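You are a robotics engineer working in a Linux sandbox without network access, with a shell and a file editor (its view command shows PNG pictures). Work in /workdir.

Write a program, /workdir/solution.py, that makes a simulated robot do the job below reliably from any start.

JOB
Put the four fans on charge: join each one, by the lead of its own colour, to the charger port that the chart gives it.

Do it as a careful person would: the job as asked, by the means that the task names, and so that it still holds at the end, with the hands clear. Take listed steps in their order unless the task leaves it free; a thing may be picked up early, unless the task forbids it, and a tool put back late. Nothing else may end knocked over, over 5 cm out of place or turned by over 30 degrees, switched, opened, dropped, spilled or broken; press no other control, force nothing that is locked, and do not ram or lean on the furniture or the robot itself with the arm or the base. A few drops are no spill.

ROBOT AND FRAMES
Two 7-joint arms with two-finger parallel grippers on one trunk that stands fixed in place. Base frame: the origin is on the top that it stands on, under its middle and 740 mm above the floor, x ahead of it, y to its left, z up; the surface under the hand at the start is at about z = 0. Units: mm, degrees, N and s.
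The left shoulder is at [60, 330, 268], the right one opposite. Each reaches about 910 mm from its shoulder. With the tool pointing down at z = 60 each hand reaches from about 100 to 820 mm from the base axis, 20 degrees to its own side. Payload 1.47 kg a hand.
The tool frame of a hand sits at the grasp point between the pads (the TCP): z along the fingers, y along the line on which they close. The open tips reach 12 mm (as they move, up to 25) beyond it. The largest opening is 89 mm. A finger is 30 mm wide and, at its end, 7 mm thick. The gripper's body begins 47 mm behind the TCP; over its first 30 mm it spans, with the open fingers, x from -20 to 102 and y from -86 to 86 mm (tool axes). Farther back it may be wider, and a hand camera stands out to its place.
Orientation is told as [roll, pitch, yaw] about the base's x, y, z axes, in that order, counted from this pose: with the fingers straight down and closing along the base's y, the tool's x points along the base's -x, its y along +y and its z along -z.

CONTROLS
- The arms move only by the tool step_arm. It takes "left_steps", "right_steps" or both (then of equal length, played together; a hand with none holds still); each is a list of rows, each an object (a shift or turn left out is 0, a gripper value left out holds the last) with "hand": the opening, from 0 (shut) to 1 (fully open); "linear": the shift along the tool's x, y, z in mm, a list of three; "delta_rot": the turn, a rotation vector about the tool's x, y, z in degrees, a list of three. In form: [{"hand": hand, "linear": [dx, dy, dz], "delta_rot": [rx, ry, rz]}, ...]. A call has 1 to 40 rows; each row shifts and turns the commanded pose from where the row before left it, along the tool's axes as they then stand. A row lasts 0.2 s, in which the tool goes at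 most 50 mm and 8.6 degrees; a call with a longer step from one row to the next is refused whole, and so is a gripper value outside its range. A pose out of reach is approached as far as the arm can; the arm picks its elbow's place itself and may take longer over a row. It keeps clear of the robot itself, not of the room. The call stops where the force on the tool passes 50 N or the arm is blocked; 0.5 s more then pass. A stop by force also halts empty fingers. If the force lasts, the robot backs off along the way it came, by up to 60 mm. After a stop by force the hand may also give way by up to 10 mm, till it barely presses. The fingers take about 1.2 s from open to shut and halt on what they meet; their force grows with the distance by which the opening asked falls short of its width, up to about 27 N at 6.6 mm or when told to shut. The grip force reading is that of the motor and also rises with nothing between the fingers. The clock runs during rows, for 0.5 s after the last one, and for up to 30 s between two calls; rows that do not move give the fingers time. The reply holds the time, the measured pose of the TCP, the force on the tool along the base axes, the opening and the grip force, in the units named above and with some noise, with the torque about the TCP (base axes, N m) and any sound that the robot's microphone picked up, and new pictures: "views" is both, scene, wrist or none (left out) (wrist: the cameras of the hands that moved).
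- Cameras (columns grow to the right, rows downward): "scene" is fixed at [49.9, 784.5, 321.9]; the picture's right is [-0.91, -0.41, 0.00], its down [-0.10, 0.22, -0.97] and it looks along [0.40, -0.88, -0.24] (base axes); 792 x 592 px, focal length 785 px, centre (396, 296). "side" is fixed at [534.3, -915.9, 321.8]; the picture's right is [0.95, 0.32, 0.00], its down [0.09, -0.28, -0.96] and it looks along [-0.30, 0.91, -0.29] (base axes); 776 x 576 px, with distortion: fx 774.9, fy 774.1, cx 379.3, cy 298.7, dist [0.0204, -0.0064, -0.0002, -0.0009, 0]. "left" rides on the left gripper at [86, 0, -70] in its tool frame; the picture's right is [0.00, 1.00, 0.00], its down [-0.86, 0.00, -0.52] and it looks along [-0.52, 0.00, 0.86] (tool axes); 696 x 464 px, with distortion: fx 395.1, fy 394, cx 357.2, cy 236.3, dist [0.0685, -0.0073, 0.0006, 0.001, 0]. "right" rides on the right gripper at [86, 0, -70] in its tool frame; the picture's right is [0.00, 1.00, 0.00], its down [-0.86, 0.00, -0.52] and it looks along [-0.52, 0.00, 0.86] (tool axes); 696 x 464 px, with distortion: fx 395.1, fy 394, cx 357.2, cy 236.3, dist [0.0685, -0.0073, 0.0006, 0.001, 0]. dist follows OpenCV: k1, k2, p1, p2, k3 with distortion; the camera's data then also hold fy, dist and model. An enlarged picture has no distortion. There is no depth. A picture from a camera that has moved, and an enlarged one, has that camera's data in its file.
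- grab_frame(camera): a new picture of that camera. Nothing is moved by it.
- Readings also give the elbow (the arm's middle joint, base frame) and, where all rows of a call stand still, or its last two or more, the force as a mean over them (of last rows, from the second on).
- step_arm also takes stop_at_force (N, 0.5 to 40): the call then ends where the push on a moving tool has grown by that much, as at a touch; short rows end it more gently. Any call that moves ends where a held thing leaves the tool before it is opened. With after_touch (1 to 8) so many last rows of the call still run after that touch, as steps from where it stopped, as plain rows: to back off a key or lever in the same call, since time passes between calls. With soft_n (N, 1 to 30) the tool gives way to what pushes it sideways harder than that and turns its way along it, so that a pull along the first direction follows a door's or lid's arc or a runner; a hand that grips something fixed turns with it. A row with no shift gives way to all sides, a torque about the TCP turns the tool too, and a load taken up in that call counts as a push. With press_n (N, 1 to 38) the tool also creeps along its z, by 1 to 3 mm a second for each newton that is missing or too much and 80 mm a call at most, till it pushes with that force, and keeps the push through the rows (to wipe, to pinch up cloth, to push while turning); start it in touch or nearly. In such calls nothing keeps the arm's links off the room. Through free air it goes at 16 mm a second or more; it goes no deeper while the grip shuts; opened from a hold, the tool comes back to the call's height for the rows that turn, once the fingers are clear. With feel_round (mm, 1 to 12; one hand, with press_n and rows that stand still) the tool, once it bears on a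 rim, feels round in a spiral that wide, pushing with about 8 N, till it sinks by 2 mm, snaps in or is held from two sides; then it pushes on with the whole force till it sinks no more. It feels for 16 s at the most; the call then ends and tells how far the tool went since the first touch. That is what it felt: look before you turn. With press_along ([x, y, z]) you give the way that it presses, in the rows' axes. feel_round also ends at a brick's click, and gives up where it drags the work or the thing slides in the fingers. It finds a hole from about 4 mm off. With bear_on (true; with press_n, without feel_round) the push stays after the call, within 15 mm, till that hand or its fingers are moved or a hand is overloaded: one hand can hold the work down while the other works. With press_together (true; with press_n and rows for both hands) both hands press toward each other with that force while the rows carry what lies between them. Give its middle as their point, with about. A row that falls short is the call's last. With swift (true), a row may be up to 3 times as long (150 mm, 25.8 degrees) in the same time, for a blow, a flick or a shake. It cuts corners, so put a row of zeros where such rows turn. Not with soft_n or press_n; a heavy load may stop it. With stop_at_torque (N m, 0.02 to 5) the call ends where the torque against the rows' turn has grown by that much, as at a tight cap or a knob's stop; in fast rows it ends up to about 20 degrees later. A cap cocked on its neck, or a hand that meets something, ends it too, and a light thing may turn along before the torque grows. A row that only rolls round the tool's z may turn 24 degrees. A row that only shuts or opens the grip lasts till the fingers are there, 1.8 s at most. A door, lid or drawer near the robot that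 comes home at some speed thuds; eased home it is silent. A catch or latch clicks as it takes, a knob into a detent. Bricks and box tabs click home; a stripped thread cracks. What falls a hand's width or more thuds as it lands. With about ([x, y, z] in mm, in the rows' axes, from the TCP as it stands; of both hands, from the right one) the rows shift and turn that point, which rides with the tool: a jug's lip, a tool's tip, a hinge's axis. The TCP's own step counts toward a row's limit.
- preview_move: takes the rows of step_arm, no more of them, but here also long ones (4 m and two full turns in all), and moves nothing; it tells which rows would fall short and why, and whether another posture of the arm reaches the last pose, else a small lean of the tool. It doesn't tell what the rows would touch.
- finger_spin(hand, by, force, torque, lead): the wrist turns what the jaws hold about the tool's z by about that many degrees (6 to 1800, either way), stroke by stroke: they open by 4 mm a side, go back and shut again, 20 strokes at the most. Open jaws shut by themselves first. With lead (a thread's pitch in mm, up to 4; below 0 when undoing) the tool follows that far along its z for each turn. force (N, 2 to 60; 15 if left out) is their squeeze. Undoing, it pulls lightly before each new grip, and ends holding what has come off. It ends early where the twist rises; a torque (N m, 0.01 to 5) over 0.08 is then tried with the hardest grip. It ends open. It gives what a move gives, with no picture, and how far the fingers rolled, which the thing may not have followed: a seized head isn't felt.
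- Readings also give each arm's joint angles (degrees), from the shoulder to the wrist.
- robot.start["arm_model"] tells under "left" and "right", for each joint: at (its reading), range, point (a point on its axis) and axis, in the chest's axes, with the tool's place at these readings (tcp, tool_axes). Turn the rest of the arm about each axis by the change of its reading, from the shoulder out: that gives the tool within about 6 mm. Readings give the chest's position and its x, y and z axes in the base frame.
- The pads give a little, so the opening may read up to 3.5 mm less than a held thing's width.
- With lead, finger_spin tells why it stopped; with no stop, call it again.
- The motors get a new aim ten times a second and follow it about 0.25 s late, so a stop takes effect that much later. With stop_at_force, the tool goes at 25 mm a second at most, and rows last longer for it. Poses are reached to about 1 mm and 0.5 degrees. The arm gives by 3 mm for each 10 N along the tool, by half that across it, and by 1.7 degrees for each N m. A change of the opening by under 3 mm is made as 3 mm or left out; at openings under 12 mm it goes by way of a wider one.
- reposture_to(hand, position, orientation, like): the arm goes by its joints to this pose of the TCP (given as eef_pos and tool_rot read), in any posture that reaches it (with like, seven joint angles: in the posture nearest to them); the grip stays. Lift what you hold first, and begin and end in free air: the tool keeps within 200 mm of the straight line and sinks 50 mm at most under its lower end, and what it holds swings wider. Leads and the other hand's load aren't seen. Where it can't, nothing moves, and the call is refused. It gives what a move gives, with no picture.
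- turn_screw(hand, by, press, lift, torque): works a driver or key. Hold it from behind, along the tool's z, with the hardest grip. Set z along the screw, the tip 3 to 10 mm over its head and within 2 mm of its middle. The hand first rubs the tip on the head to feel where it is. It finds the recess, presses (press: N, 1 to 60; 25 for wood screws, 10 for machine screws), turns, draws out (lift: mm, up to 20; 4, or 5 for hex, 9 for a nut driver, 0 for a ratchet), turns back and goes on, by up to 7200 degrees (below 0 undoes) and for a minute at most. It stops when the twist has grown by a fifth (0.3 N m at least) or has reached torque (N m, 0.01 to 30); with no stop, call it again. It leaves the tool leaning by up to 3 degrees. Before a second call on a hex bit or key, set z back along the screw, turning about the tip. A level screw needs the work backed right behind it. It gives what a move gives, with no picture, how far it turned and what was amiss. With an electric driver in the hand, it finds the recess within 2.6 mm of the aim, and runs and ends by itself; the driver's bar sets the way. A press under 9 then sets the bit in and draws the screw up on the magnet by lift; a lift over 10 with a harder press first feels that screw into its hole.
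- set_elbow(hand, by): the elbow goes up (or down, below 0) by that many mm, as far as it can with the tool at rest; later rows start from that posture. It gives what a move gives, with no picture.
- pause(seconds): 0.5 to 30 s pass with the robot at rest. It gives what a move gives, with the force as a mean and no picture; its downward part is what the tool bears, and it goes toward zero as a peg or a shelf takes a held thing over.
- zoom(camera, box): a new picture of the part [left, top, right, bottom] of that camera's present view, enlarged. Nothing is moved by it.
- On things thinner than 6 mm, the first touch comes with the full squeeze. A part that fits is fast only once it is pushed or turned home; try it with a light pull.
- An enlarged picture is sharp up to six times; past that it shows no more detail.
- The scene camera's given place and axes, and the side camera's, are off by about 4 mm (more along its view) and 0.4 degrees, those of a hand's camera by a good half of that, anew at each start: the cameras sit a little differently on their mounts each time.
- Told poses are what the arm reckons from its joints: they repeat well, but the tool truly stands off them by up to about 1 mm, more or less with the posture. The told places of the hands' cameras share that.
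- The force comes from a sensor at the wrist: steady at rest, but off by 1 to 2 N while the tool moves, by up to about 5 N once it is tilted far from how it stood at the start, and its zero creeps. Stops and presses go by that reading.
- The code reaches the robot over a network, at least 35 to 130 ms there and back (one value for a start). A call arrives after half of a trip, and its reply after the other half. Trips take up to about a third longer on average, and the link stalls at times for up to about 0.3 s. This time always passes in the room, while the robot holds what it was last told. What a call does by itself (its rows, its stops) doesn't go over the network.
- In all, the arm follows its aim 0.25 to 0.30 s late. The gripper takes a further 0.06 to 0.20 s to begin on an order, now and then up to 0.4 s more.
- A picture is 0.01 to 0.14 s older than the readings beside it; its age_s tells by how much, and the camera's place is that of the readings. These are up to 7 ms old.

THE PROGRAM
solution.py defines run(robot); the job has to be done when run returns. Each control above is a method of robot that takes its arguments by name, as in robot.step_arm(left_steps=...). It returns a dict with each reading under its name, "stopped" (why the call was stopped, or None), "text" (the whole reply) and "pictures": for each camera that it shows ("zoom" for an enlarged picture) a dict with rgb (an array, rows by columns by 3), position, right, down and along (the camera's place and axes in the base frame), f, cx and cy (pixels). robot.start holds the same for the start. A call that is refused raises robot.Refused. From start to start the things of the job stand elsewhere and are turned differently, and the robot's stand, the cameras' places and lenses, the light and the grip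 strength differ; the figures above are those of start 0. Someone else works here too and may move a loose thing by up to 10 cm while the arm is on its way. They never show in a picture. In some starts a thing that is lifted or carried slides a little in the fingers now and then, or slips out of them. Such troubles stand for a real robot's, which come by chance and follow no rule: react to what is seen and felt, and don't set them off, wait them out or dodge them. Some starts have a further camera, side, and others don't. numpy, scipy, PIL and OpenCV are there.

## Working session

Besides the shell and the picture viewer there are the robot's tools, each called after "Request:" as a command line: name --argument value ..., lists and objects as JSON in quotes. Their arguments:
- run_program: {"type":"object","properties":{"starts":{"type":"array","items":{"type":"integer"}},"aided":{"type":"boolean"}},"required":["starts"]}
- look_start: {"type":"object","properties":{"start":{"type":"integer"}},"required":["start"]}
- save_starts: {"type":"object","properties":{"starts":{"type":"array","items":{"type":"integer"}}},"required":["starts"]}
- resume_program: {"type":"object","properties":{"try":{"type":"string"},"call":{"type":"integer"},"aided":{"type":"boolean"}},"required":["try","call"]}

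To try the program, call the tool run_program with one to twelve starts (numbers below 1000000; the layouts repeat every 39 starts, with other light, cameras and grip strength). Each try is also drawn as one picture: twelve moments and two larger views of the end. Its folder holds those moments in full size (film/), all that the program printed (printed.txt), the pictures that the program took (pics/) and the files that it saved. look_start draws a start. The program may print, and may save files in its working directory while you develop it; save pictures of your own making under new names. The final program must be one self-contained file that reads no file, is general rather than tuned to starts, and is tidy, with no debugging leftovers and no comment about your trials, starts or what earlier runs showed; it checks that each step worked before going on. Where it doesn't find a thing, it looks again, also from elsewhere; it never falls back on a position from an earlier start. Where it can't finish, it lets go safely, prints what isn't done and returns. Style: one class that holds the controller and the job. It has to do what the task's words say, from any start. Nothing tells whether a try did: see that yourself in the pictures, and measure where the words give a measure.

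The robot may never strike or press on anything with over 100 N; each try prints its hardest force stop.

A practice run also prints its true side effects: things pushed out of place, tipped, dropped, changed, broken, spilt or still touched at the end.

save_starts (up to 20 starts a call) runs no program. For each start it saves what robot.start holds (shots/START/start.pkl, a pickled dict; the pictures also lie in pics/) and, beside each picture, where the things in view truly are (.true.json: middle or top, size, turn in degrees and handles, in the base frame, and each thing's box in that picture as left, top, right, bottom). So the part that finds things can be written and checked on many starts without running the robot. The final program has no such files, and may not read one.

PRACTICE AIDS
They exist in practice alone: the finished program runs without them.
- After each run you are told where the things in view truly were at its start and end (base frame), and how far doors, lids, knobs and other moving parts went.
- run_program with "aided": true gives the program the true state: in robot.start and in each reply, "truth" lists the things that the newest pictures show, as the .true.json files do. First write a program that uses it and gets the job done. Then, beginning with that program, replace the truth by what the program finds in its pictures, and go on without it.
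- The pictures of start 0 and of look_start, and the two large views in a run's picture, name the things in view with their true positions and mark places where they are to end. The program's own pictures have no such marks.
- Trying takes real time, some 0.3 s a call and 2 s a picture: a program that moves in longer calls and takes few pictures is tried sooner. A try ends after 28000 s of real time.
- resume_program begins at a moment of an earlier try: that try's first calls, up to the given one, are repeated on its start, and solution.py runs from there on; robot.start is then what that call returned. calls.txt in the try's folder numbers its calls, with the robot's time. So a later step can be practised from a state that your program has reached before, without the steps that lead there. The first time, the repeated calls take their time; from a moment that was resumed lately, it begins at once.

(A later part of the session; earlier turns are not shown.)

```bash
cd /workdir && cat build.sh && wc -l src/*.py && cat src/a_head.py
```

```text
#!/bin/sh
cd /workdir && cat src/a_head.py src/b_see.py src/b2_things.py src/c_move.py ${1:-src/d_job.py} > solution.py && python -m pyflakes solution.py 2>/dev/null; python -c "import solution"
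  212 src/a_head.py
  236 src/b2_things.py
  163 src/b_see.py
  289 src/c_move.py
  251 src/d_job.py
 1151 total
"""Puts four hand fans on charge, each by the lead of its colour, at the port that the chart names.

The hand cameras find the fans, the charger, the chart and the plugs. A plug is pinched by its
sides with the hand aslant, turned nose down, measured in the fingers against its socket and
pushed home until it snaps. Lengths are in mm, forces in N; angles are in radians unless named
otherwise.
"""
from types import SimpleNamespace as Record

import cv2
import numpy as np
from scipy.ndimage import gaussian_filter1d
from scipy.optimize import least_squares
from scipy.spatial import ConvexHull
from scipy.spatial.transform import Rotation

HANDS = ("left", "right")
SIDE = {"left": 1, "right": -1}
UP = np.array([0.0, 0.0, 1.0])
FINGERS_DOWN = np.diag([-1.0, 1.0, -1.0])

# For each colour: its range of hue (degrees), its least saturation, and the weights of red, green
# and blue that make it stand out from the bench and from grey things.
COLOURS = {"pink": Record(hue=(310, 365), saturation=0.17, weights=(1.0, -1.0, 0.0)),
           "teal": Record(hue=(176, 192), saturation=0.33, weights=(-1.0, 0.0, 1.0)),
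           "yellow": Record(hue=(34, 68), saturation=0.33, weights=(0.5, 0.5, -1.0)),
           "blue": Record(hue=(207, 235), saturation=0.28, weights=(0.0, -1.0, 1.0))}

# A plug's frame lies in the middle of its body's front face: x towards the nose, y across its
# width, z across its thickness. "slot" is the breadth and length of its socket, with the rim.
PLUGS = {"large": Record(width=17.0, nose=9.0, nose_width=12.0, slot=(6.8, 14.2)),
         "small": Record(width=13.0, nose=6.5, nose_width=8.3, slot=(4.7, 10.5))}
BODY_LENGTH, BODY_THICKNESS, BODY_ROUNDING, BOOT_LENGTH = 28.0, 9.0, 2.0, 10.0
PORT_COUNT, PORT_PITCH, CHARGER_TOP = 6, 36.0, 30.0
CHARGER_HALF, PORT_OFFSET = (36.0, 120.0), 10.0
FAN_TOP, FAN_HEAD_OFFSET, FAN_HEAD_RADIUS, HANDLE_LENGTH, HANDLE_HALF_WIDTH = 42.2, 56.0, 46.0, 65.0, 17.5
# The chart leans back; its rows are counted up from its foot, their icons left of its middle.
CHART_LEAN, CHART_HALF_WIDTH, CHART_LENGTH = np.radians(31.0), 211.0, 310.0
CHART_ROWS, ICON_OFFSET, DIGIT_HEIGHT = (51.5, 110.5, 170.0, 229.0), 166.0, 34.0
DIGITS = {1: "...### ###### ###### ..#### ..#### ..#### ..#### ..#### ..#### ..####",
          2: ".####. ###### ##..## ##..## ...### ..###. ..##.. .##... ###### ######",
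          3: ".####. ###### ##..## ....## ..###. ..#### ....## ##..## ###### .####.",
          4: "..###. ..###. .####. .####. .#.##. ##.##. ###### ###### ...##. ...##.",
          5: "###### ###### ##.... #####. ###### ....## ....## ##..## ###### .####.",
          6: ".####. ###### ##..## ##.... #####. ###### ##..## ##..## ###### .####."}

FULL_OPENING = 88.8
FINGER_HALF_WIDTH, FINGER_TIP = 15.0, 25.0
# The edges of the open finger at +y that its hand's camera sees against the background.
FINGER_EDGES = np.array([[(-14.1, 44.64, -10), (-14.1, 44.64, 8)], [(-11, 44.64, 11.02), (12, 44.64, 11.02)],
                         [(15, 47.5, 11.31), (15, 51.5, 11.31)], [(15, 52.57, 10), (15, 52.57, -1)],
                         [(12, 55.67, -8), (12, 55.67, -22)]])
# How far the fingers slant down to a lying plug, and how high the hand hovers over its work.
TILTS = np.radians([30.0, 35.0, 40.0, 45.0])
PICK_HOVER, SOCKET_HOVER = 70.0, 95.0
EASY_POSTURE = np.radians([60.0, 0.0, -40.0, 125.0, 0.0, 80.0])


# ---------------------------------------------------------------------------------------------
# Geometry

def unit(vector):
    vector = np.asarray(vector, float)
    return vector / np.linalg.norm(vector, axis=-1, keepdims=True)


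def level(angle):
    """The level unit vector at this angle from the base's x."""
    return np.array([np.cos(angle), np.sin(angle), 0.0])


def frame(x, z):
    """The axes (as columns) with this x and with z as near as can be to the given one."""
    x = unit(x)
    y = unit(np.cross(z, x))
    return np.stack([x, y, np.cross(x, y)], 1)


def upright(heading):
    return frame(level(heading), UP)


def heading_of(vector):
    return np.arctan2(vector[1], vector[0])


def turn(vector):
    return Rotation.from_rotvec(vector).as_matrix()


def turn_between(first, second):
    """The rotation vector, in the first frame's axes, that takes it to the second."""
    return Rotation.from_matrix(first.T @ second).as_rotvec()


def compose(outer, inner):
    """The pose inner, given in the frame of the pose outer, in the frame that outer is given in."""
    return changed(inner, place=outer.place + outer.axes @ inner.place, axes=outer.axes @ inner.axes)


def inverted(pose):
    return Record(place=-pose.place @ pose.axes, axes=pose.axes.T)


def changed(record, **fields):
    return Record(**{**vars(record), **fields})


def prism(middle, half, axes=None, rounding=0.0):
    """An obstacle: a box whose outline in x and y is grown by the rounding."""
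    return np.concatenate([middle, half, [rounding], (np.eye(3) if axes is None else axes).ravel()])


def distance_to(prisms, points):
    """The signed distance from each point to the nearest prism."""
    nearest = np.full(points.shape[:-1], np.inf)
    for solid in prisms:
        gap = np.abs((points - solid[:3]) @ solid[7:].reshape(3, 3)) - solid[3:6]
        flat = (np.hypot(np.maximum(gap[..., 0], 0), np.maximum(gap[..., 1], 0))
                + np.minimum(np.maximum(gap[..., 0], gap[..., 1]), 0) - solid[6])
        nearest = np.minimum(nearest, np.hypot(np.maximum(flat, 0), np.maximum(gap[..., 2], 0))
                             + np.minimum(np.maximum(flat, gap[..., 2]), 0))
    return nearest


# ---------------------------------------------------------------------------------------------
# The arm

def arm_chain(model, chest, chest_axes):
    """The joints of one arm in the base frame."""
    axes = unit(np.array(model["axis"]) @ chest_axes)
    cross = np.array([np.cross(np.eye(3), axis) for axis in axes])
    tool = np.array(model["tool_axes"]) @ chest_axes
    low, high = np.radians(model["range"]).T
    return Record(zero=np.radians(model["at"]), low=low, high=high, axes=axes, cross=cross,
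                  points=np.array(model["point"]) @ chest_axes + chest,
                  tcp=np.array(model["tcp"]) @ chest_axes + chest, tool=frame(tool[0], tool[2]))


def forward(chain, joints):
    """The TCP, the tool's axes, the joints' places and their axes, for any number of postures."""
    change = joints - chain.zero
    spin = np.broadcast_to(np.eye(3), joints.shape[:-1] + (3, 3))
    shift = np.zeros(joints.shape[:-1] + (3,))
    points, axes = [], []
    for i, cross in enumerate(chain.cross):
        points.append(spin @ chain.points[i] + shift)
        axes.append(spin @ chain.axes[i])
        angle = change[..., i, None, None]
        spin = spin @ (np.eye(3) + np.sin(angle) * cross + (1 - np.cos(angle)) * (cross @ cross))
        shift = points[-1] - spin @ chain.points[i]
    return spin @ chain.tcp + shift, spin @ chain.tool, np.stack(points, -2), np.stack(axes, -2)


def inverse(chain, joints, position, tool=None, rounds=25):
    """Moves each posture to the pose (to the position alone without tool); tells which arrived.

    The last joint is left free to pass its range.
    """
    for remaining in range(rounds, -1, -1):
        tcp, now, points, axes = forward(chain, joints)
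        error = (position - tcp) / 300
        jacobian = np.cross(axes, tcp[:, None] - points) / 300
        if tool is not None:
            twist = Rotation.from_matrix(tool @ now.swapaxes(1, 2)).as_rotvec()
            error, jacobian = np.hstack([error, twist]), np.concatenate([jacobian, axes], 2)
        arrived = np.linalg.norm(error, axis=1) < 1e-3
        if arrived.all() or not remaining:
            return joints, arrived
        damped = jacobian.swapaxes(1, 2) @ jacobian + 1e-3 * np.eye(error.shape[1])
        step = (jacobian @ np.linalg.solve(damped, error[..., None]))[..., 0]
        joints = joints + step * np.minimum(1, 0.5 / (np.abs(step).max(1, keepdims=True) + 1e-9))
        joints[:, :6] = np.clip(joints[:, :6], chain.low[:6], chain.high[:6])


def joint_margin(chain, joints):
    return np.minimum(joints - chain.low, chain.high - joints).min(-1)


def hand_spheres(opening):
    """Spheres (x, y, z, radius in the tool's frame) that cover the hand, with a margin."""
    half = opening / 2
    paired = [(x, half + 3.5, z, 3.5) for x in (-11.5, 0, 11.5) for z in (21.5, 8, -6)]
    paired += [(0, half + 7, 11, 7), (0, half + 8, -4, 9), (0, half + 17, -22, 14),
               (0, half / 2 + 35, -40, 14), (6, 24, -62, 30), (4, 22, -95, 35), (1, 14, -130, 41),
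               (-43, 9, -89, 19), (-43, 9, -109, 19)]
    single = [(93, 0, -81, 22), (72, 0, -97, 11), (52, 0, -110, 11),
              (0, 0, -170, 48), (0, 0, -210, 52), (0, 0, -250, 56)]
    return np.array(paired + [(x, -y, z, r) for x, y, z, r in paired] + single, float)


def arm_spheres(points):
    """The middles and radii of spheres that cover the forearm and the elbow."""
    elbow, wrist = points[..., 3, None, :], points[..., 5, None, :]
    share = np.array([0.0, 0.25, 0.5, 0.75, 1.0])[:, None]
    return wrist + share * (elbow - wrist), np.array([72.0, 68.0, 62.0, 75.0, 100.0])


def robot_solids(chains):
    """The bench top and the robot's fixed parts: the mast between the arms and their columns."""
    lean = np.radians(15.0)
    pole = np.array([-np.sin(lean), 0, np.cos(lean)])
    solids = [prism([0, 0, -50], [3000, 3000, 50]),
              prism([0, 0, 21], [0, 0, 21], rounding=56), prism([0, 0, 65], [0, 0, 25], rounding=48),
              prism([-18, 0, 99], [96, 30, 12]),
              prism(np.array([-3, 0, 110]) + 400 * pole, [0, 0, 400], frame(np.cross([0, 1, 0], pole), pole), 24)]
    for chain in chains:
        x, y, z = chain.points[0]
        solids += [prism([x, y, 6], [0, 0, 6], rounding=64), prism([x - 65, y, 35], [30, 25, 25]),
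                   prism([x, y, z / 2], [0, 0, z / 2], rounding=48),
                   prism([x, y, z - 5], [0, 0, 55], rounding=62)]
    return solids
```

```bash
cd /workdir && cat src/c_move.py
```

```text
def grip_at(tilt):
    """The tool's pose in the frame of a plug that it holds with its fingers at this slant.

    The fingers' lower corner stays just off the bench, and their upper corner just short of the
    plug's front face.
    """
    sin, cos = np.sin(tilt), np.cos(tilt)
    axes = frame([sin, 0, cos], [cos, 0, -sin])
    corner = np.array([-2 * FINGER_HALF_WIDTH * sin - 2.0, 0, 1.0 - BODY_THICKNESS / 2])
    return Record(place=corner + axes @ [FINGER_HALF_WIDTH, 0, -FINGER_TIP], axes=axes)


def seated_in(socket, way):
    """The pose of a plug that is home in the socket, with its face turned one way or the other."""
    return Record(place=socket.place, axes=frame(-UP, way * socket.axes[:, 0]))


def raised(pose, height):
    return changed(pose, place=pose.place + UP * height)


def other_hand(hand):
    return HANDS[hand == "left"]


def furniture_solids(fans, ports, chart):
    """The fans on their tray, the charger, and the chart with all that lies behind it."""
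    def standing(thing, x, half, top, rounding=0.0):
        middle = (thing.place + thing.axes[:, 0] * x) * [1, 1, 0]
        return prism(middle, [*half, top], thing.axes, rounding)

    solids = []
    for fan in fans:
        solids += [standing(fan, 9, (107, 62), 10), standing(fan, -33, (53, HANDLE_HALF_WIDTH), FAN_TOP),
                   standing(fan, -40, (12, 32), 30)]
        solids += [standing(fan, 58.5, (0, 0), top, radius) for radius, top in ((46, 42), (36, 48), (28, 52))]
    charger = changed(ports[0], place=np.mean([port.place for port in ports], 0))
    solids += [standing(charger, -PORT_OFFSET, CHARGER_HALF, CHARGER_TOP), standing(charger, -PORT_OFFSET, (12, 143), 6)]
    axes = chart_axes(chart.heading)
    solids += [prism(chart.foot + axes @ [0, -CHART_LENGTH / 2, 150], [CHART_HALF_WIDTH, CHART_LENGTH / 2, 150], axes),
               standing(Record(place=chart.foot, axes=upright(chart.heading)), 330, (100, 2000), 2000)]
    return solids


WAY_COST = {("large", 1): 0, ("large", -1): 0, ("small", 1): 0, ("small", -1): 0}


class Setback(Exception):
    """A step did not work."""


import time  # DEBUG
def log(*things):  # DEBUG
    np.set_printoptions(precision=2, suppress=True, linewidth=200)  # DEBUG
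    with open("log.txt", "a") as file:  # DEBUG
        print(*[round(float(t), 2) if isinstance(t, (float, np.floating)) else t for t in things], file=file)  # DEBUG
class FanCharging:
    """The robot's controls, the planning of its moves, and the job."""

    def __init__(self, robot):
        self.robot = robot
        self.state = robot.start
        self.calls = 0  # DEBUG
        chest, chest_axes = np.array(self.state["chest position"]), np.array(self.state["chest axes"])
        self.chain = {h: arm_chain(self.state["arm_model"][h], chest, chest_axes) for h in HANDS}
        self.lens = {h: self.in_tool(h, as_view(self.state["pictures"][h])) for h in HANDS}
        self.mount = {h: Record(place=np.zeros(3), axes=np.eye(3)) for h in HANDS}
        self.gains = {h: np.ones(3, np.float32) for h in HANDS}
        self.solids = robot_solids(self.chain.values())
        self.solids += [prism(picture["position"], [40, 40, 40])
                        for name, picture in self.state["pictures"].items() if name not in HANDS]
        self.furniture = [prism([550, 0, 0], [400, 450, 210])]
        self.random = np.random.default_rng(0)
        self.sockets = {}
        self.seated = set()
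        self.last_seen = {}

    # -----------------------------------------------------------------------------------------
    # Readings and controls

    def act(self, control, **arguments):
        self.state = getattr(self.robot, control)(**arguments)
        self.calls += 1  # DEBUG
        heard = [line for line in self.state["text"].split("\n") if "heard" in line]  # DEBUG
        if heard or self.state["stopped"]: log("      #", self.calls, control, heard, str(self.state["stopped"])[:150])  # DEBUG
        return self.state

    def pose(self, hand):
        angles = Rotation.from_euler("xyz", self.state[f"{hand}_tool_rot"], degrees=True)
        return Record(place=np.array(self.state[f"{hand}_eef_pos"]), axes=angles.as_matrix() @ FINGERS_DOWN)

    def joints(self, hand):
        return np.radians(self.state[f"{hand}_joint angles"])

    def force(self, hand):
        return np.array(self.state[f"{hand}_force"])

    def opening(self, hand):
        return self.state[f"{hand}_grip_width"]

    def in_tool(self, hand, pose):
        return compose(inverted(self.pose(hand)), pose)

    def set_opening(self, hand, width):
        self.act("step_arm", **{f"{hand}_steps": [{"hand": float(np.clip(width / FULL_OPENING, 0, 1))}]})

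    def glide(self, hand, goal, step=30.0, still=0, **options):
        """Moves the tool along a straight line; tells why it was stopped, if it was."""
        now = self.pose(hand)
        shift, twist = goal.place - now.place, turn_between(now.axes, goal.axes)
        count = int(np.clip(np.ceil(max(np.linalg.norm(shift) / step, np.linalg.norm(twist) / 0.12)), 1, 40 - still))
        rows = [{"linear": (shift @ now.axes @ turn(twist * i / count) / count).tolist(),
                 "delta_rot": np.degrees(twist / count).tolist()} for i in range(count)]
        return self.act("step_arm", **{f"{hand}_steps": rows + [{}] * still}, **options)["stopped"]

    def lift(self, hand, height, step=30.0):
        return self.glide(hand, raised(self.pose(hand), height), step)

    def rest(self):
        self.act("pause", seconds=0.5)

    def corrected(self, hand, picture):
        """The picture as a view, with its true colours and its camera's true place."""
        view = as_view(picture)
        self.calls += 1  # DEBUG
        told = self.in_tool(hand, view)  # DEBUG
        log("      pic", self.calls, hand, told.place, np.degrees(turn_between(frame([0, 1, 0], [-0.5172, 0, 0.8559]), told.axes)))  # DEBUG
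        true = compose(view, self.mount[hand])
        return changed(view, rgb=view.rgb * self.gains[hand], place=true.place, axes=true.axes)

    def picture(self, hand):
        return self.corrected(hand, self.robot.grab_frame(camera=hand)["pictures"][hand])

    def close_up(self, hand, point, radius):
        """An enlarged picture of what lies within the radius of the point."""
        camera = compose(self.pose(hand), self.lens[hand])
        size = np.array(camera.rgb.shape[1::-1])
        half = size * np.clip(radius / pixel_size(camera, point) / size[1], 1 / 12, 1 / 2)
        middle = np.clip(project(camera, point), half, size - half)
        box = np.round(np.concatenate([middle - half, middle + half])).astype(int).tolist()
        return self.corrected(hand, self.robot.zoom(camera=hand, box=box)["pictures"]["zoom"])

    # -----------------------------------------------------------------------------------------
    # Planning and making free moves

    def obstacles(self):
        """Everything that stands still, with the plugs that are already in their sockets."""
        standing = [prism(self.sockets[key].place + UP * 22, [5, 9, 22], self.sockets[key].axes)
                    for key in self.seated]
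        return self.solids + self.furniture + standing

    def covering(self, hand, joints, opening):
        """The middles and radii of the spheres that cover the arm in these postures."""
        tcp, tool, points, _ = forward(self.chain[hand], joints)
        spheres = hand_spheres(opening)
        links, link_radii = arm_spheres(points)
        middles = np.concatenate([tcp[..., None, :] + spheres[:, :3] @ tool.swapaxes(-1, -2), links], -2)
        return middles, np.concatenate([spheres[:, 3], link_radii])

    def clearance(self, hand, joints, opening, alone=False):
        """How far the arm stays from everything else in each posture; alone: the other arm aside."""
        middles, radii = self.covering(hand, joints, opening)
        gap = (distance_to(self.obstacles(), middles) - radii).min(-1)
        points = forward(self.chain[hand], joints)[2]
        for share in (0.35, 0.7):
            upper_arm = points[..., 1, None, :] * (1 - share) + points[..., 2, None, :] * share
            reach = np.linalg.norm(middles[..., :-5, :] - upper_arm, axis=-1) - radii[:-5] - 50
            gap = np.minimum(gap, reach.min(-1))
        if not alone:
            other = other_hand(hand)
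            theirs, their_radii = self.covering(other, self.joints(other), self.opening(other))
            big, their_big = radii > 12, their_radii > 12
            apart = np.linalg.norm(middles[..., big, None, :] - theirs[their_big], axis=-1)
            gap = np.minimum(gap, (apart - radii[big, None] - their_radii[their_big] - 20).min((-1, -2)))
        return gap

    def postures(self, hand, pose, opening, drop=0.0, alone=False):
        """Postures that hold the pose, and the same pose lower by drop; with how awkward each is."""
        chain, position, tool = self.chain[hand], pose.place, pose.axes
        if distance_to(self.obstacles(), position - UP * drop + hand_spheres(opening)[:, :3] @ tool.T).min() < 0:
            return np.empty((0, 7)), np.empty(0)
        seeds = self.random.uniform(np.radians([-40, -80, -110, 70, -80, 30, -180]),
                                    np.radians([150, 70, 50, 160, 80, 130, 180]), (48, 7))
        joints, arrived = inverse(chain, np.vstack([seeds, self.joints(hand)]), position, tool)
        joints = joints[arrived]
        joints[:, 6] = (joints[:, 6] + np.pi) % (2 * np.pi) - np.pi
        cost, lower = np.zeros(len(joints)), joints
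        for depth in sorted({0.0, drop / 2, drop}):
            if not len(joints):
                break
            lower, arrived = inverse(chain, lower, position - UP * depth, tool)
            gap, margin = self.clearance(hand, lower, opening, alone), joint_margin(chain, lower)
            cost = np.maximum(cost, 8 * np.maximum(0.3 - margin, 0) + 8 * np.maximum(lower[:, 3] - 2.75, 0)
                              + 4 * np.maximum(0.6 - lower[:, 5], 0))
            fit = arrived & (gap > 0) & (margin > 0.07) & (lower[:, 3] < 2.97) & (lower[:, 5] > 0.15)
            joints, lower, cost = joints[fit], lower[fit], cost[fit]
        return joints, cost + 0.25 * np.linalg.norm(joints[:, :6] - EASY_POSTURE, axis=1)

    @staticmethod
    def effort(start, goal):
        """What a move between postures costs."""
        return 0.25 * np.linalg.norm(goal - start, axis=-1)

    def route(self, hand, start, goal, opening, lifts=(0, 50, 130), alone=False):
        """Postures to pass through so that the TCP goes straight, or over an arch, and hits nothing."""
        chain = self.chain[hand]
        ends = forward(chain, np.stack([start, goal]))[0]
        count = int(max(np.abs(goal - start).max() / 0.12, np.linalg.norm(ends[1] - ends[0]) / 20, 4)) + 1
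        share = np.linspace(0, 1, count)[:, None]
        least = min(0.0, self.clearance(hand, start, opening, alone) - 0.5)
        for lift in lifts:
            line = ends[0] + share * (ends[1] - ends[0]) + UP * lift * np.minimum(1, 4 * np.minimum(share, 1 - share))
            path, arrived = inverse(chain, start + share * (goal - start), line)
            if not (arrived.all() and np.abs(np.diff(path, axis=0)).max() < 0.4 and path[1:, 3].max() < 3.0
                    and joint_margin(chain, path[1:]).min() > 0.01
                    and self.clearance(hand, path, opening, alone).min() > least):
                continue
            stops, at = [], 0
            while at < count - 1:
                for to in range(count - 1, at, -1):
                    cut = np.linspace(path[at], path[to], to - at + 1)
                    stray = forward(chain, cut)[0] - line[at:to + 1]
                    if (np.abs(stray).max() < 35 and stray[:, 2].min() > -10
                            and self.clearance(hand, cut, opening, alone).min() > least):
                        break
                stops.append(path[to])
                at = to
            return stops
        return None

    def follow(self, hand, stops):
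        """Goes through the postures; tells whether the arm came to the last one."""
        for joints in stops:
            tcp, tool, _, _ = forward(self.chain[hand], joints)
            angles = Rotation.from_matrix(tool @ FINGERS_DOWN).as_euler("xyz", degrees=True)
            try:
                self.act("reposture_to", hand=hand, position=tcp.tolist(), orientation=angles.tolist(),
                         like=np.degrees(joints).tolist())
            except self.robot.Refused as why:
                log("   refused", hand, np.degrees(joints).round(), why)  # DEBUG
                return False
            log("      at", self.calls, hand, self.state["time"], tcp.round(), np.degrees(joints).round(), np.abs(np.degrees(self.joints(hand) - joints)).max().round(), self.force(hand))  # DEBUG
            if self.state["stopped"] or np.linalg.norm(self.pose(hand).place - tcp) > 8:
                return False
        return True

    def travel(self, hand, goals, costs, by_home=True):
        """Takes the hand to the best of these postures that it can get to, if need be by its home."""
        failures = 0
        for index in np.argsort(costs + self.effort(self.joints(hand), goals))[:16]:
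            stops = self.route(hand, self.joints(hand), goals[index], self.opening(hand))
            if stops is not None:
                if self.follow(hand, stops):
                    return True
                failures += 1
                if failures == 3:
                    break
        return bool(by_home and len(goals) and self.go_home(hand) and self.travel(hand, goals, costs, False))

    def go_home(self, hand):
        """Takes the hand out of the way, up at its own side."""
        home = Record(place=np.array([300.0, SIDE[hand] * 440, 330]), axes=FINGERS_DOWN)
        if np.linalg.norm(self.pose(hand).place - home.place) < 10:
            return True
        for rise in (0, 60, 60):
            if rise:
                self.lift(hand, rise)
            found = [self.postures(hand, changed(home, axes=turn(UP * angle) @ home.axes), FULL_OPENING)
                     for angle in np.radians([0, 90, 180, 270])]
            if self.travel(hand, *(np.concatenate(part) for part in zip(*found)), by_home=False):
                return True
        return False

    def look_at(self, hand, point, distance, headings=(0.0,), slant=0.0):
        """Brings the hand's camera to face the point from above; gives its picture, or None.

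        A heading is the way from the camera towards the fingers; slant tips the view that way.
        """
        found = []
        for heading in headings:
            along = level(heading) * np.sin(slant) - UP * np.cos(slant)
            camera = Record(place=point - distance * along, axes=frame(np.cross(UP, level(heading)), along))
            found.append(self.postures(hand, compose(camera, inverted(self.lens[hand])), FULL_OPENING + 20))
        if not self.travel(hand, *(np.concatenate(part) for part in zip(*found))):
            return None
        self.rest()
        return self.picture(hand)
```

```bash
cd /workdir && cat src/d_job.py
```

```text
    # -----------------------------------------------------------------------------------------
    # Getting to know the bench

    def calibrate(self, hand):
        """Finds the camera's colour cast and its true place on the hand."""
        images = [self.lens[hand].rgb]
        for x, y in ((330, 400), (250, 480), (350, 250)):
            view = self.look_at(hand, np.array([x, SIDE[hand] * y, 0.0]), 450)
            if view is None:
                continue
            images.append(view.rgb)
            told = changed(self.in_tool(hand, view), rgb=np.max(images, 0))
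            lens = fitted_lens(told)
            if lens is not None:
                self.lens[hand], self.mount[hand] = lens, compose(inverted(told), lens)
                self.gains[hand] = white_balance(images)
                log("mount", hand, self.mount[hand].place, np.degrees(turn_between(np.eye(3), self.mount[hand].axes)), self.gains[hand])  # DEBUG
                return
        raise Setback(f"the {hand} camera's place could not be checked")

    def survey(self):
        """Finds the fans, the charger and the chart, and so the socket of each plug."""
        fans, ports, chart = {}, None, None
        for x, y in ((450, 90), (450, -90), (340, 90), (340, -90), (530, 200), (530, -200), (400, 260), (400, -260)):
            hand = HANDS[y < 0]
            self.go_home(other_hand(hand))
            view = self.look_at(hand, np.array([x, y, 0.0]), 480)
            if view is not None:
                ports = ports or find_ports(view)
                fans = {colour: fans.get(colour) or find_fan(view, colour) for colour in COLOURS}
                log("survey", x, y, ports and ports[0].place, {c: f and f.place for c, f in fans.items()})  # DEBUG
                if ports and all(fans.values()):
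                    break
        else:
            raise Setback("the charger and the four fans were not all found")
        row = np.array([fan.place for fan in fans.values()])
        heading = heading_of(sum(fan.axes[:, 0] for fan in fans.values()))
        for back, aside, slant in ((135, 0, 58), (135, 90, 50), (135, -90, 50), (220, 0, 58), (135, 0, 40)):
            foot = row.mean(0) * [1, 1, 0] + upright(heading) @ [back, aside, 0]
            view = self.look_at(hand, foot - chart_axes(heading)[:, 1] * 190, 440, [heading], np.radians(slant))
            chart = view and read_chart(view, foot, heading)
            log("chart", chart)  # DEBUG
            if chart:
                break
        else:
            raise Setback("the chart could not be read")
        for colour, fan in fans.items():
            self.sockets[colour, "small"] = fan
            self.sockets[colour, "large"] = changed(ports[chart.ports[colour] - 1], colour=colour)
        self.furniture = furniture_solids(fans.values(), ports, chart)

    def on_bench(self, plug):
        """Whether a plug can lie there: clear of the furniture and of the robot."""
        middle = plug.place - plug.axes[:, 0] * BODY_LENGTH / 2
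        return distance_to(self.obstacles()[1:], middle) > 3

    def search(self, key):
        """Looks over the bench from one place after another until it sees the plug."""
        colour, kind = key
        side = np.sign(self.sockets[colour, "small"].place[1] - np.mean([s.place[1] for s in self.sockets.values()]))
        spots = [(x, y * sign) for sign in (side, -side)
                 for x, y in ((330, 330), (190, 170), (190, 480), (520, 400), (330, 90))]
        if key in self.last_seen:
            spots.insert(0, np.maximum(self.last_seen[key].place[:2] + [60, 0], [190, -np.inf]))
        for x, y in spots:
            hand = HANDS[int(y < 0)]
            self.go_home(other_hand(hand))
            view = self.look_at(hand, np.array([x, y, 0.0]), 400, np.radians([0, 25, -25]))
            if view is None:
                continue
            for seen in COLOURS:
                for plug in filter(self.on_bench, find_plugs(view, seen, seen_middle(view, 0), (380, 400))):
                    log("   seen", plug.colour, plug.kind, plug.place, np.degrees(heading_of(plug.axes[:, 0])), plug.all)  # DEBUG
                    self.last_seen[seen, plug.kind] = changed(plug, time=self.state["time"])
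            if key in self.last_seen and self.last_seen[key].time == self.state["time"]:
                return self.last_seen[key]
        raise Setback("it was not found")

    # -----------------------------------------------------------------------------------------
    # Picking a plug up

    def seat_postures(self, hand, socket, grip, alone=False):
        """Postures from which the held plug can go straight down into the socket."""
        found = []
        for way in (1, -1):
            goal = raised(compose(seated_in(socket, way), grip), SOCKET_HOVER)
            joints, costs = self.postures(hand, goal, PLUGS[socket.kind].width + 4, SOCKET_HOVER, alone)
            found.append((joints, costs + WAY_COST[socket.kind, way]))
        return [np.concatenate(part) for part in zip(*found)]

    def pick_plans(self, plug, socket):
        """Hands, slants and postures that pick the plug and can take it to the socket; best first."""
        options = []
        for hand in HANDS:
            for tilt in TILTS:
                grip = grip_at(tilt)
                picks, pick_costs = self.postures(hand, raised(compose(plug, grip), PICK_HOVER),
                                                  PLUGS[plug.kind].width + 14, PICK_HOVER, alone=True)
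                if not len(picks):
                    continue
                seats, seat_costs = self.seat_postures(hand, socket, grip, alone=True)
                costs = (pick_costs[:, None] + seat_costs + self.effort(picks[:, None], seats)
                         + 2 * abs(tilt - TILTS[1]) + max(0, -SIDE[hand] * plug.place[1]) / 200)
                for pick in np.argsort(costs.min(1, initial=np.inf))[:6 if len(seats) else 0]:
                    seat = costs[pick].argmin()
                    options.append((costs[pick, seat], hand, tilt, picks[pick], seats[seat]))
        log("   options", len(options))  # DEBUG
        for cost, hand, tilt, pick, seat in sorted(options, key=lambda option: option[0])[:40]:
            if self.route(hand, pick, seat, PLUGS[plug.kind].width, alone=True) is not None:
                log("   plan", hand, np.degrees(tilt), cost, np.degrees(pick).round(), np.degrees(seat).round())  # DEBUG
                yield hand, tilt, pick

    def look_again(self, hand, plug):
        """The plug as it lies now, seen from close by; None if it is not there any more."""
        self.rest()
        middle = plug.place - plug.axes[:, 0] * BODY_LENGTH / 2
        view = self.close_up(hand, middle, 36)
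        for seen in find_plugs(view, plug.colour, middle, (50, 50)):
            log("   close", seen.kind, seen.flat, seen.place, np.degrees(heading_of(seen.axes[:, 0])), seen.all)  # DEBUG
            self.last_seen[seen.colour, seen.kind] = changed(seen, time=self.state["time"])
            if (seen.kind == plug.kind and seen.flat and np.linalg.norm(seen.place - plug.place) < 12
                    and seen.axes[:, 0] @ plug.axes[:, 0] > 0.97):
                return seen
        return None

    def pick(self, key):
        """Takes the plug from the bench; tells the hand that holds it and its pose in the tool."""
        plug, width = self.search(key), PLUGS[key[1]].width
        for hand, tilt, posture in self.pick_plans(plug, self.sockets[key]):
            self.go_home(other_hand(hand))
            self.set_opening(hand, width + 12)
            if self.travel(hand, posture[None], np.zeros(1)):
                break
        else:
            raise Setback("no hand can take it where it lies")
        plug = self.look_again(hand, plug)
        if plug is None:
            raise Setback("it had been moved")
        grasp = compose(changed(plug, axes=upright(heading_of(plug.axes[:, 0]))), grip_at(tilt))
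        self.glide(hand, raised(grasp, 14))
        self.glide(hand, raised(grasp, 5), step=5)
        log("   over", self.pose(hand).place - grasp.place, self.force(hand))  # DEBUG
        self.glide(hand, raised(grasp, -4), step=1, stop_at_force=4)
        touch = self.pose(hand).place[2] - grasp.place[2]
        log("   touch", self.pose(hand).place - grasp.place, self.force(hand))  # DEBUG
        if touch > 1.5:
            self.lift(hand, PICK_HOVER)
            raise Setback("something lay under the fingers")
        self.lift(hand, 1.5)
        log("   up", self.pose(hand).place - grasp.place, self.force(hand))  # DEBUG
        self.set_opening(hand, 0)
        log("   shut", self.pose(hand).place - grasp.place, self.force(hand), self.opening(hand))  # DEBUG
        if abs(self.opening(hand) - width) > 2:
            self.set_opening(hand, width + 12)
            self.lift(hand, PICK_HOVER)
            raise Setback("the fingers did not close on it")
        held = changed(plug, **vars(inverted(grip_at(tilt))))
        log("   expect", compose(inverted(held), self.in_tool(hand, raised(plug, touch + 1.2))).place)  # DEBUG
        self.in_fingers(hand, held)
        self.lift(hand, PICK_HOVER, step=20)
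        self.in_fingers(hand, held)
        return hand, held

    def in_fingers(self, hand, held):
        """The held plug's pose in the tool, measured anew."""
        guess = compose(self.pose(hand), held)
        view = self.close_up(hand, guess.place - guess.axes[:, 0] * BODY_LENGTH / 2, 26)
        fit = fit_plug(view, held.colour, guess, [3, 0.5, 3, 0.01, 0.1, 0.01], [3, 1.5, 0.8, 0.6])
        now = self.in_tool(hand, fit)
        log("   held", compose(inverted(held), now).place, np.degrees(turn_between(held.axes, now.axes)), fit.support, self.opening(hand))  # DEBUG
        fit = fit_plug(view, held.colour, guess, [3, 0.5, 0.05, 0.002, 0.002, 0.005], [3, 1.5, 0.8, 0.6])
        now = self.in_tool(hand, fit)
        log("   tight", compose(inverted(held), now).place, np.degrees(turn_between(held.axes, now.axes)), fit.support)  # DEBUG
        return now

    # -----------------------------------------------------------------------------------------
    # Putting it in

    def sight(self, hand, socket):
        """The line of sight to the socket's slot from where the hand is."""
        view = self.close_up(hand, socket.place, 18)
        slot = find_slot(view, socket, 6)
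        log("   slot", slot.place, np.degrees(heading_of(slot.axes[:, 0])), slot.contrast)  # DEBUG
        return changed(slot, ray=unit(slot.place - view.place))

    def insert(self, key, hand, held):
        socket = self.sockets[key]
        if not self.travel(hand, *self.seat_postures(hand, socket, inverted(held)), by_home=False):
            raise Setback("its socket could not be reached")
        way = np.sign((self.pose(hand).axes @ held.axes[:, 2]) @ socket.axes[:, 0])
        self.glide(hand, raised(compose(seated_in(socket, way), inverted(held)), SOCKET_HOVER), still=2)
        sights = [self.sight(hand, socket)]
        socket = changed(socket, place=sights[0].place, axes=sights[0].axes)
        self.glide(hand, raised(compose(seated_in(socket, way), inverted(held)), 40), still=2)
        sights.append(self.sight(hand, socket))
        across = [np.eye(3) - np.outer(s.ray, s.ray) for s in sights] + [np.outer(UP, UP) * (0.12 / 0.6) ** 2]
        place = np.linalg.solve(sum(across), sum(a @ s.place for a, s in zip(across, sights + [socket])))
        socket = changed(socket, place=place, axes=sights[-1].axes)
        log("   socket", way, place)  # DEBUG
        held = self.in_fingers(hand, held)
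        home = compose(seated_in(socket, way), inverted(held))
        self.glide(hand, raised(home, 22), step=10)
        self.glide(hand, raised(home, 13), step=5)
        log("   over", self.pose(hand).place - home.place, np.degrees(turn_between(home.axes, self.pose(hand).axes)), self.force(hand))  # DEBUG
        self.glide(hand, raised(home, -8), step=1, stop_at_force=20)
        snapped = "snap" in self.state["text"]
        log("   pushed", self.pose(hand).place - home.place, np.degrees(turn_between(home.axes, self.pose(hand).axes)), self.force(hand), snapped)  # DEBUG
        if not snapped:
            self.picture(hand)
            self.lift(hand, 10, step=5)
            self.glide(hand, raised(home, 11), step=5)
            self.act("step_arm", **{f"{hand}_steps": [{}] * 5}, press_n=22, feel_round=4, press_along=held.axes[:, 0].tolist())
            snapped = "snap" in self.state["text"]
            log("   felt", self.pose(hand).place - home.place, self.force(hand), snapped, [l for l in self.state["text"].split("\n") if not l.startswith(("left", "right", "chest", "time"))])  # DEBUG
        self.lift(hand, max(self.force(hand)[2] - 3, 0) * 0.25, step=3)
        log("   eased", self.pose(hand).place - home.place, self.force(hand))  # DEBUG
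        self.set_opening(hand, PLUGS[key[1]].width + 9)
        now = self.pose(hand)
        self.glide(hand, changed(now, place=now.place - now.axes[:, 2] * 20 + UP * 10), step=15)
        self.lift(hand, SOCKET_HOVER)
        self.picture(hand)
        if not snapped:
            raise Setback("it did not snap in")
        self.seated.add(key)

    # -----------------------------------------------------------------------------------------
    # The job

    def run(self):
        for hand in HANDS:
            self.calibrate(hand)
        self.survey()
        middle = np.mean([socket.place for socket in self.sockets.values()], 0)
        order = sorted(self.sockets, key=lambda key: (key[1], -abs(self.sockets[key].place[1] - middle[1])))
        for key in order:
            for _ in range(2):
                log("==", key, self.calls, self.state["time"], time.process_time())  # DEBUG
                try:
                    self.insert(key, *self.pick(key))
                    break
                except Setback as why:
                    log("SETBACK", key, why)  # DEBUG
                    print(key, why)
        for hand in HANDS:
            self.go_home(hand)
        print(len(self.seated), "seated")


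def run(robot):
    FanCharging(robot).run()
```

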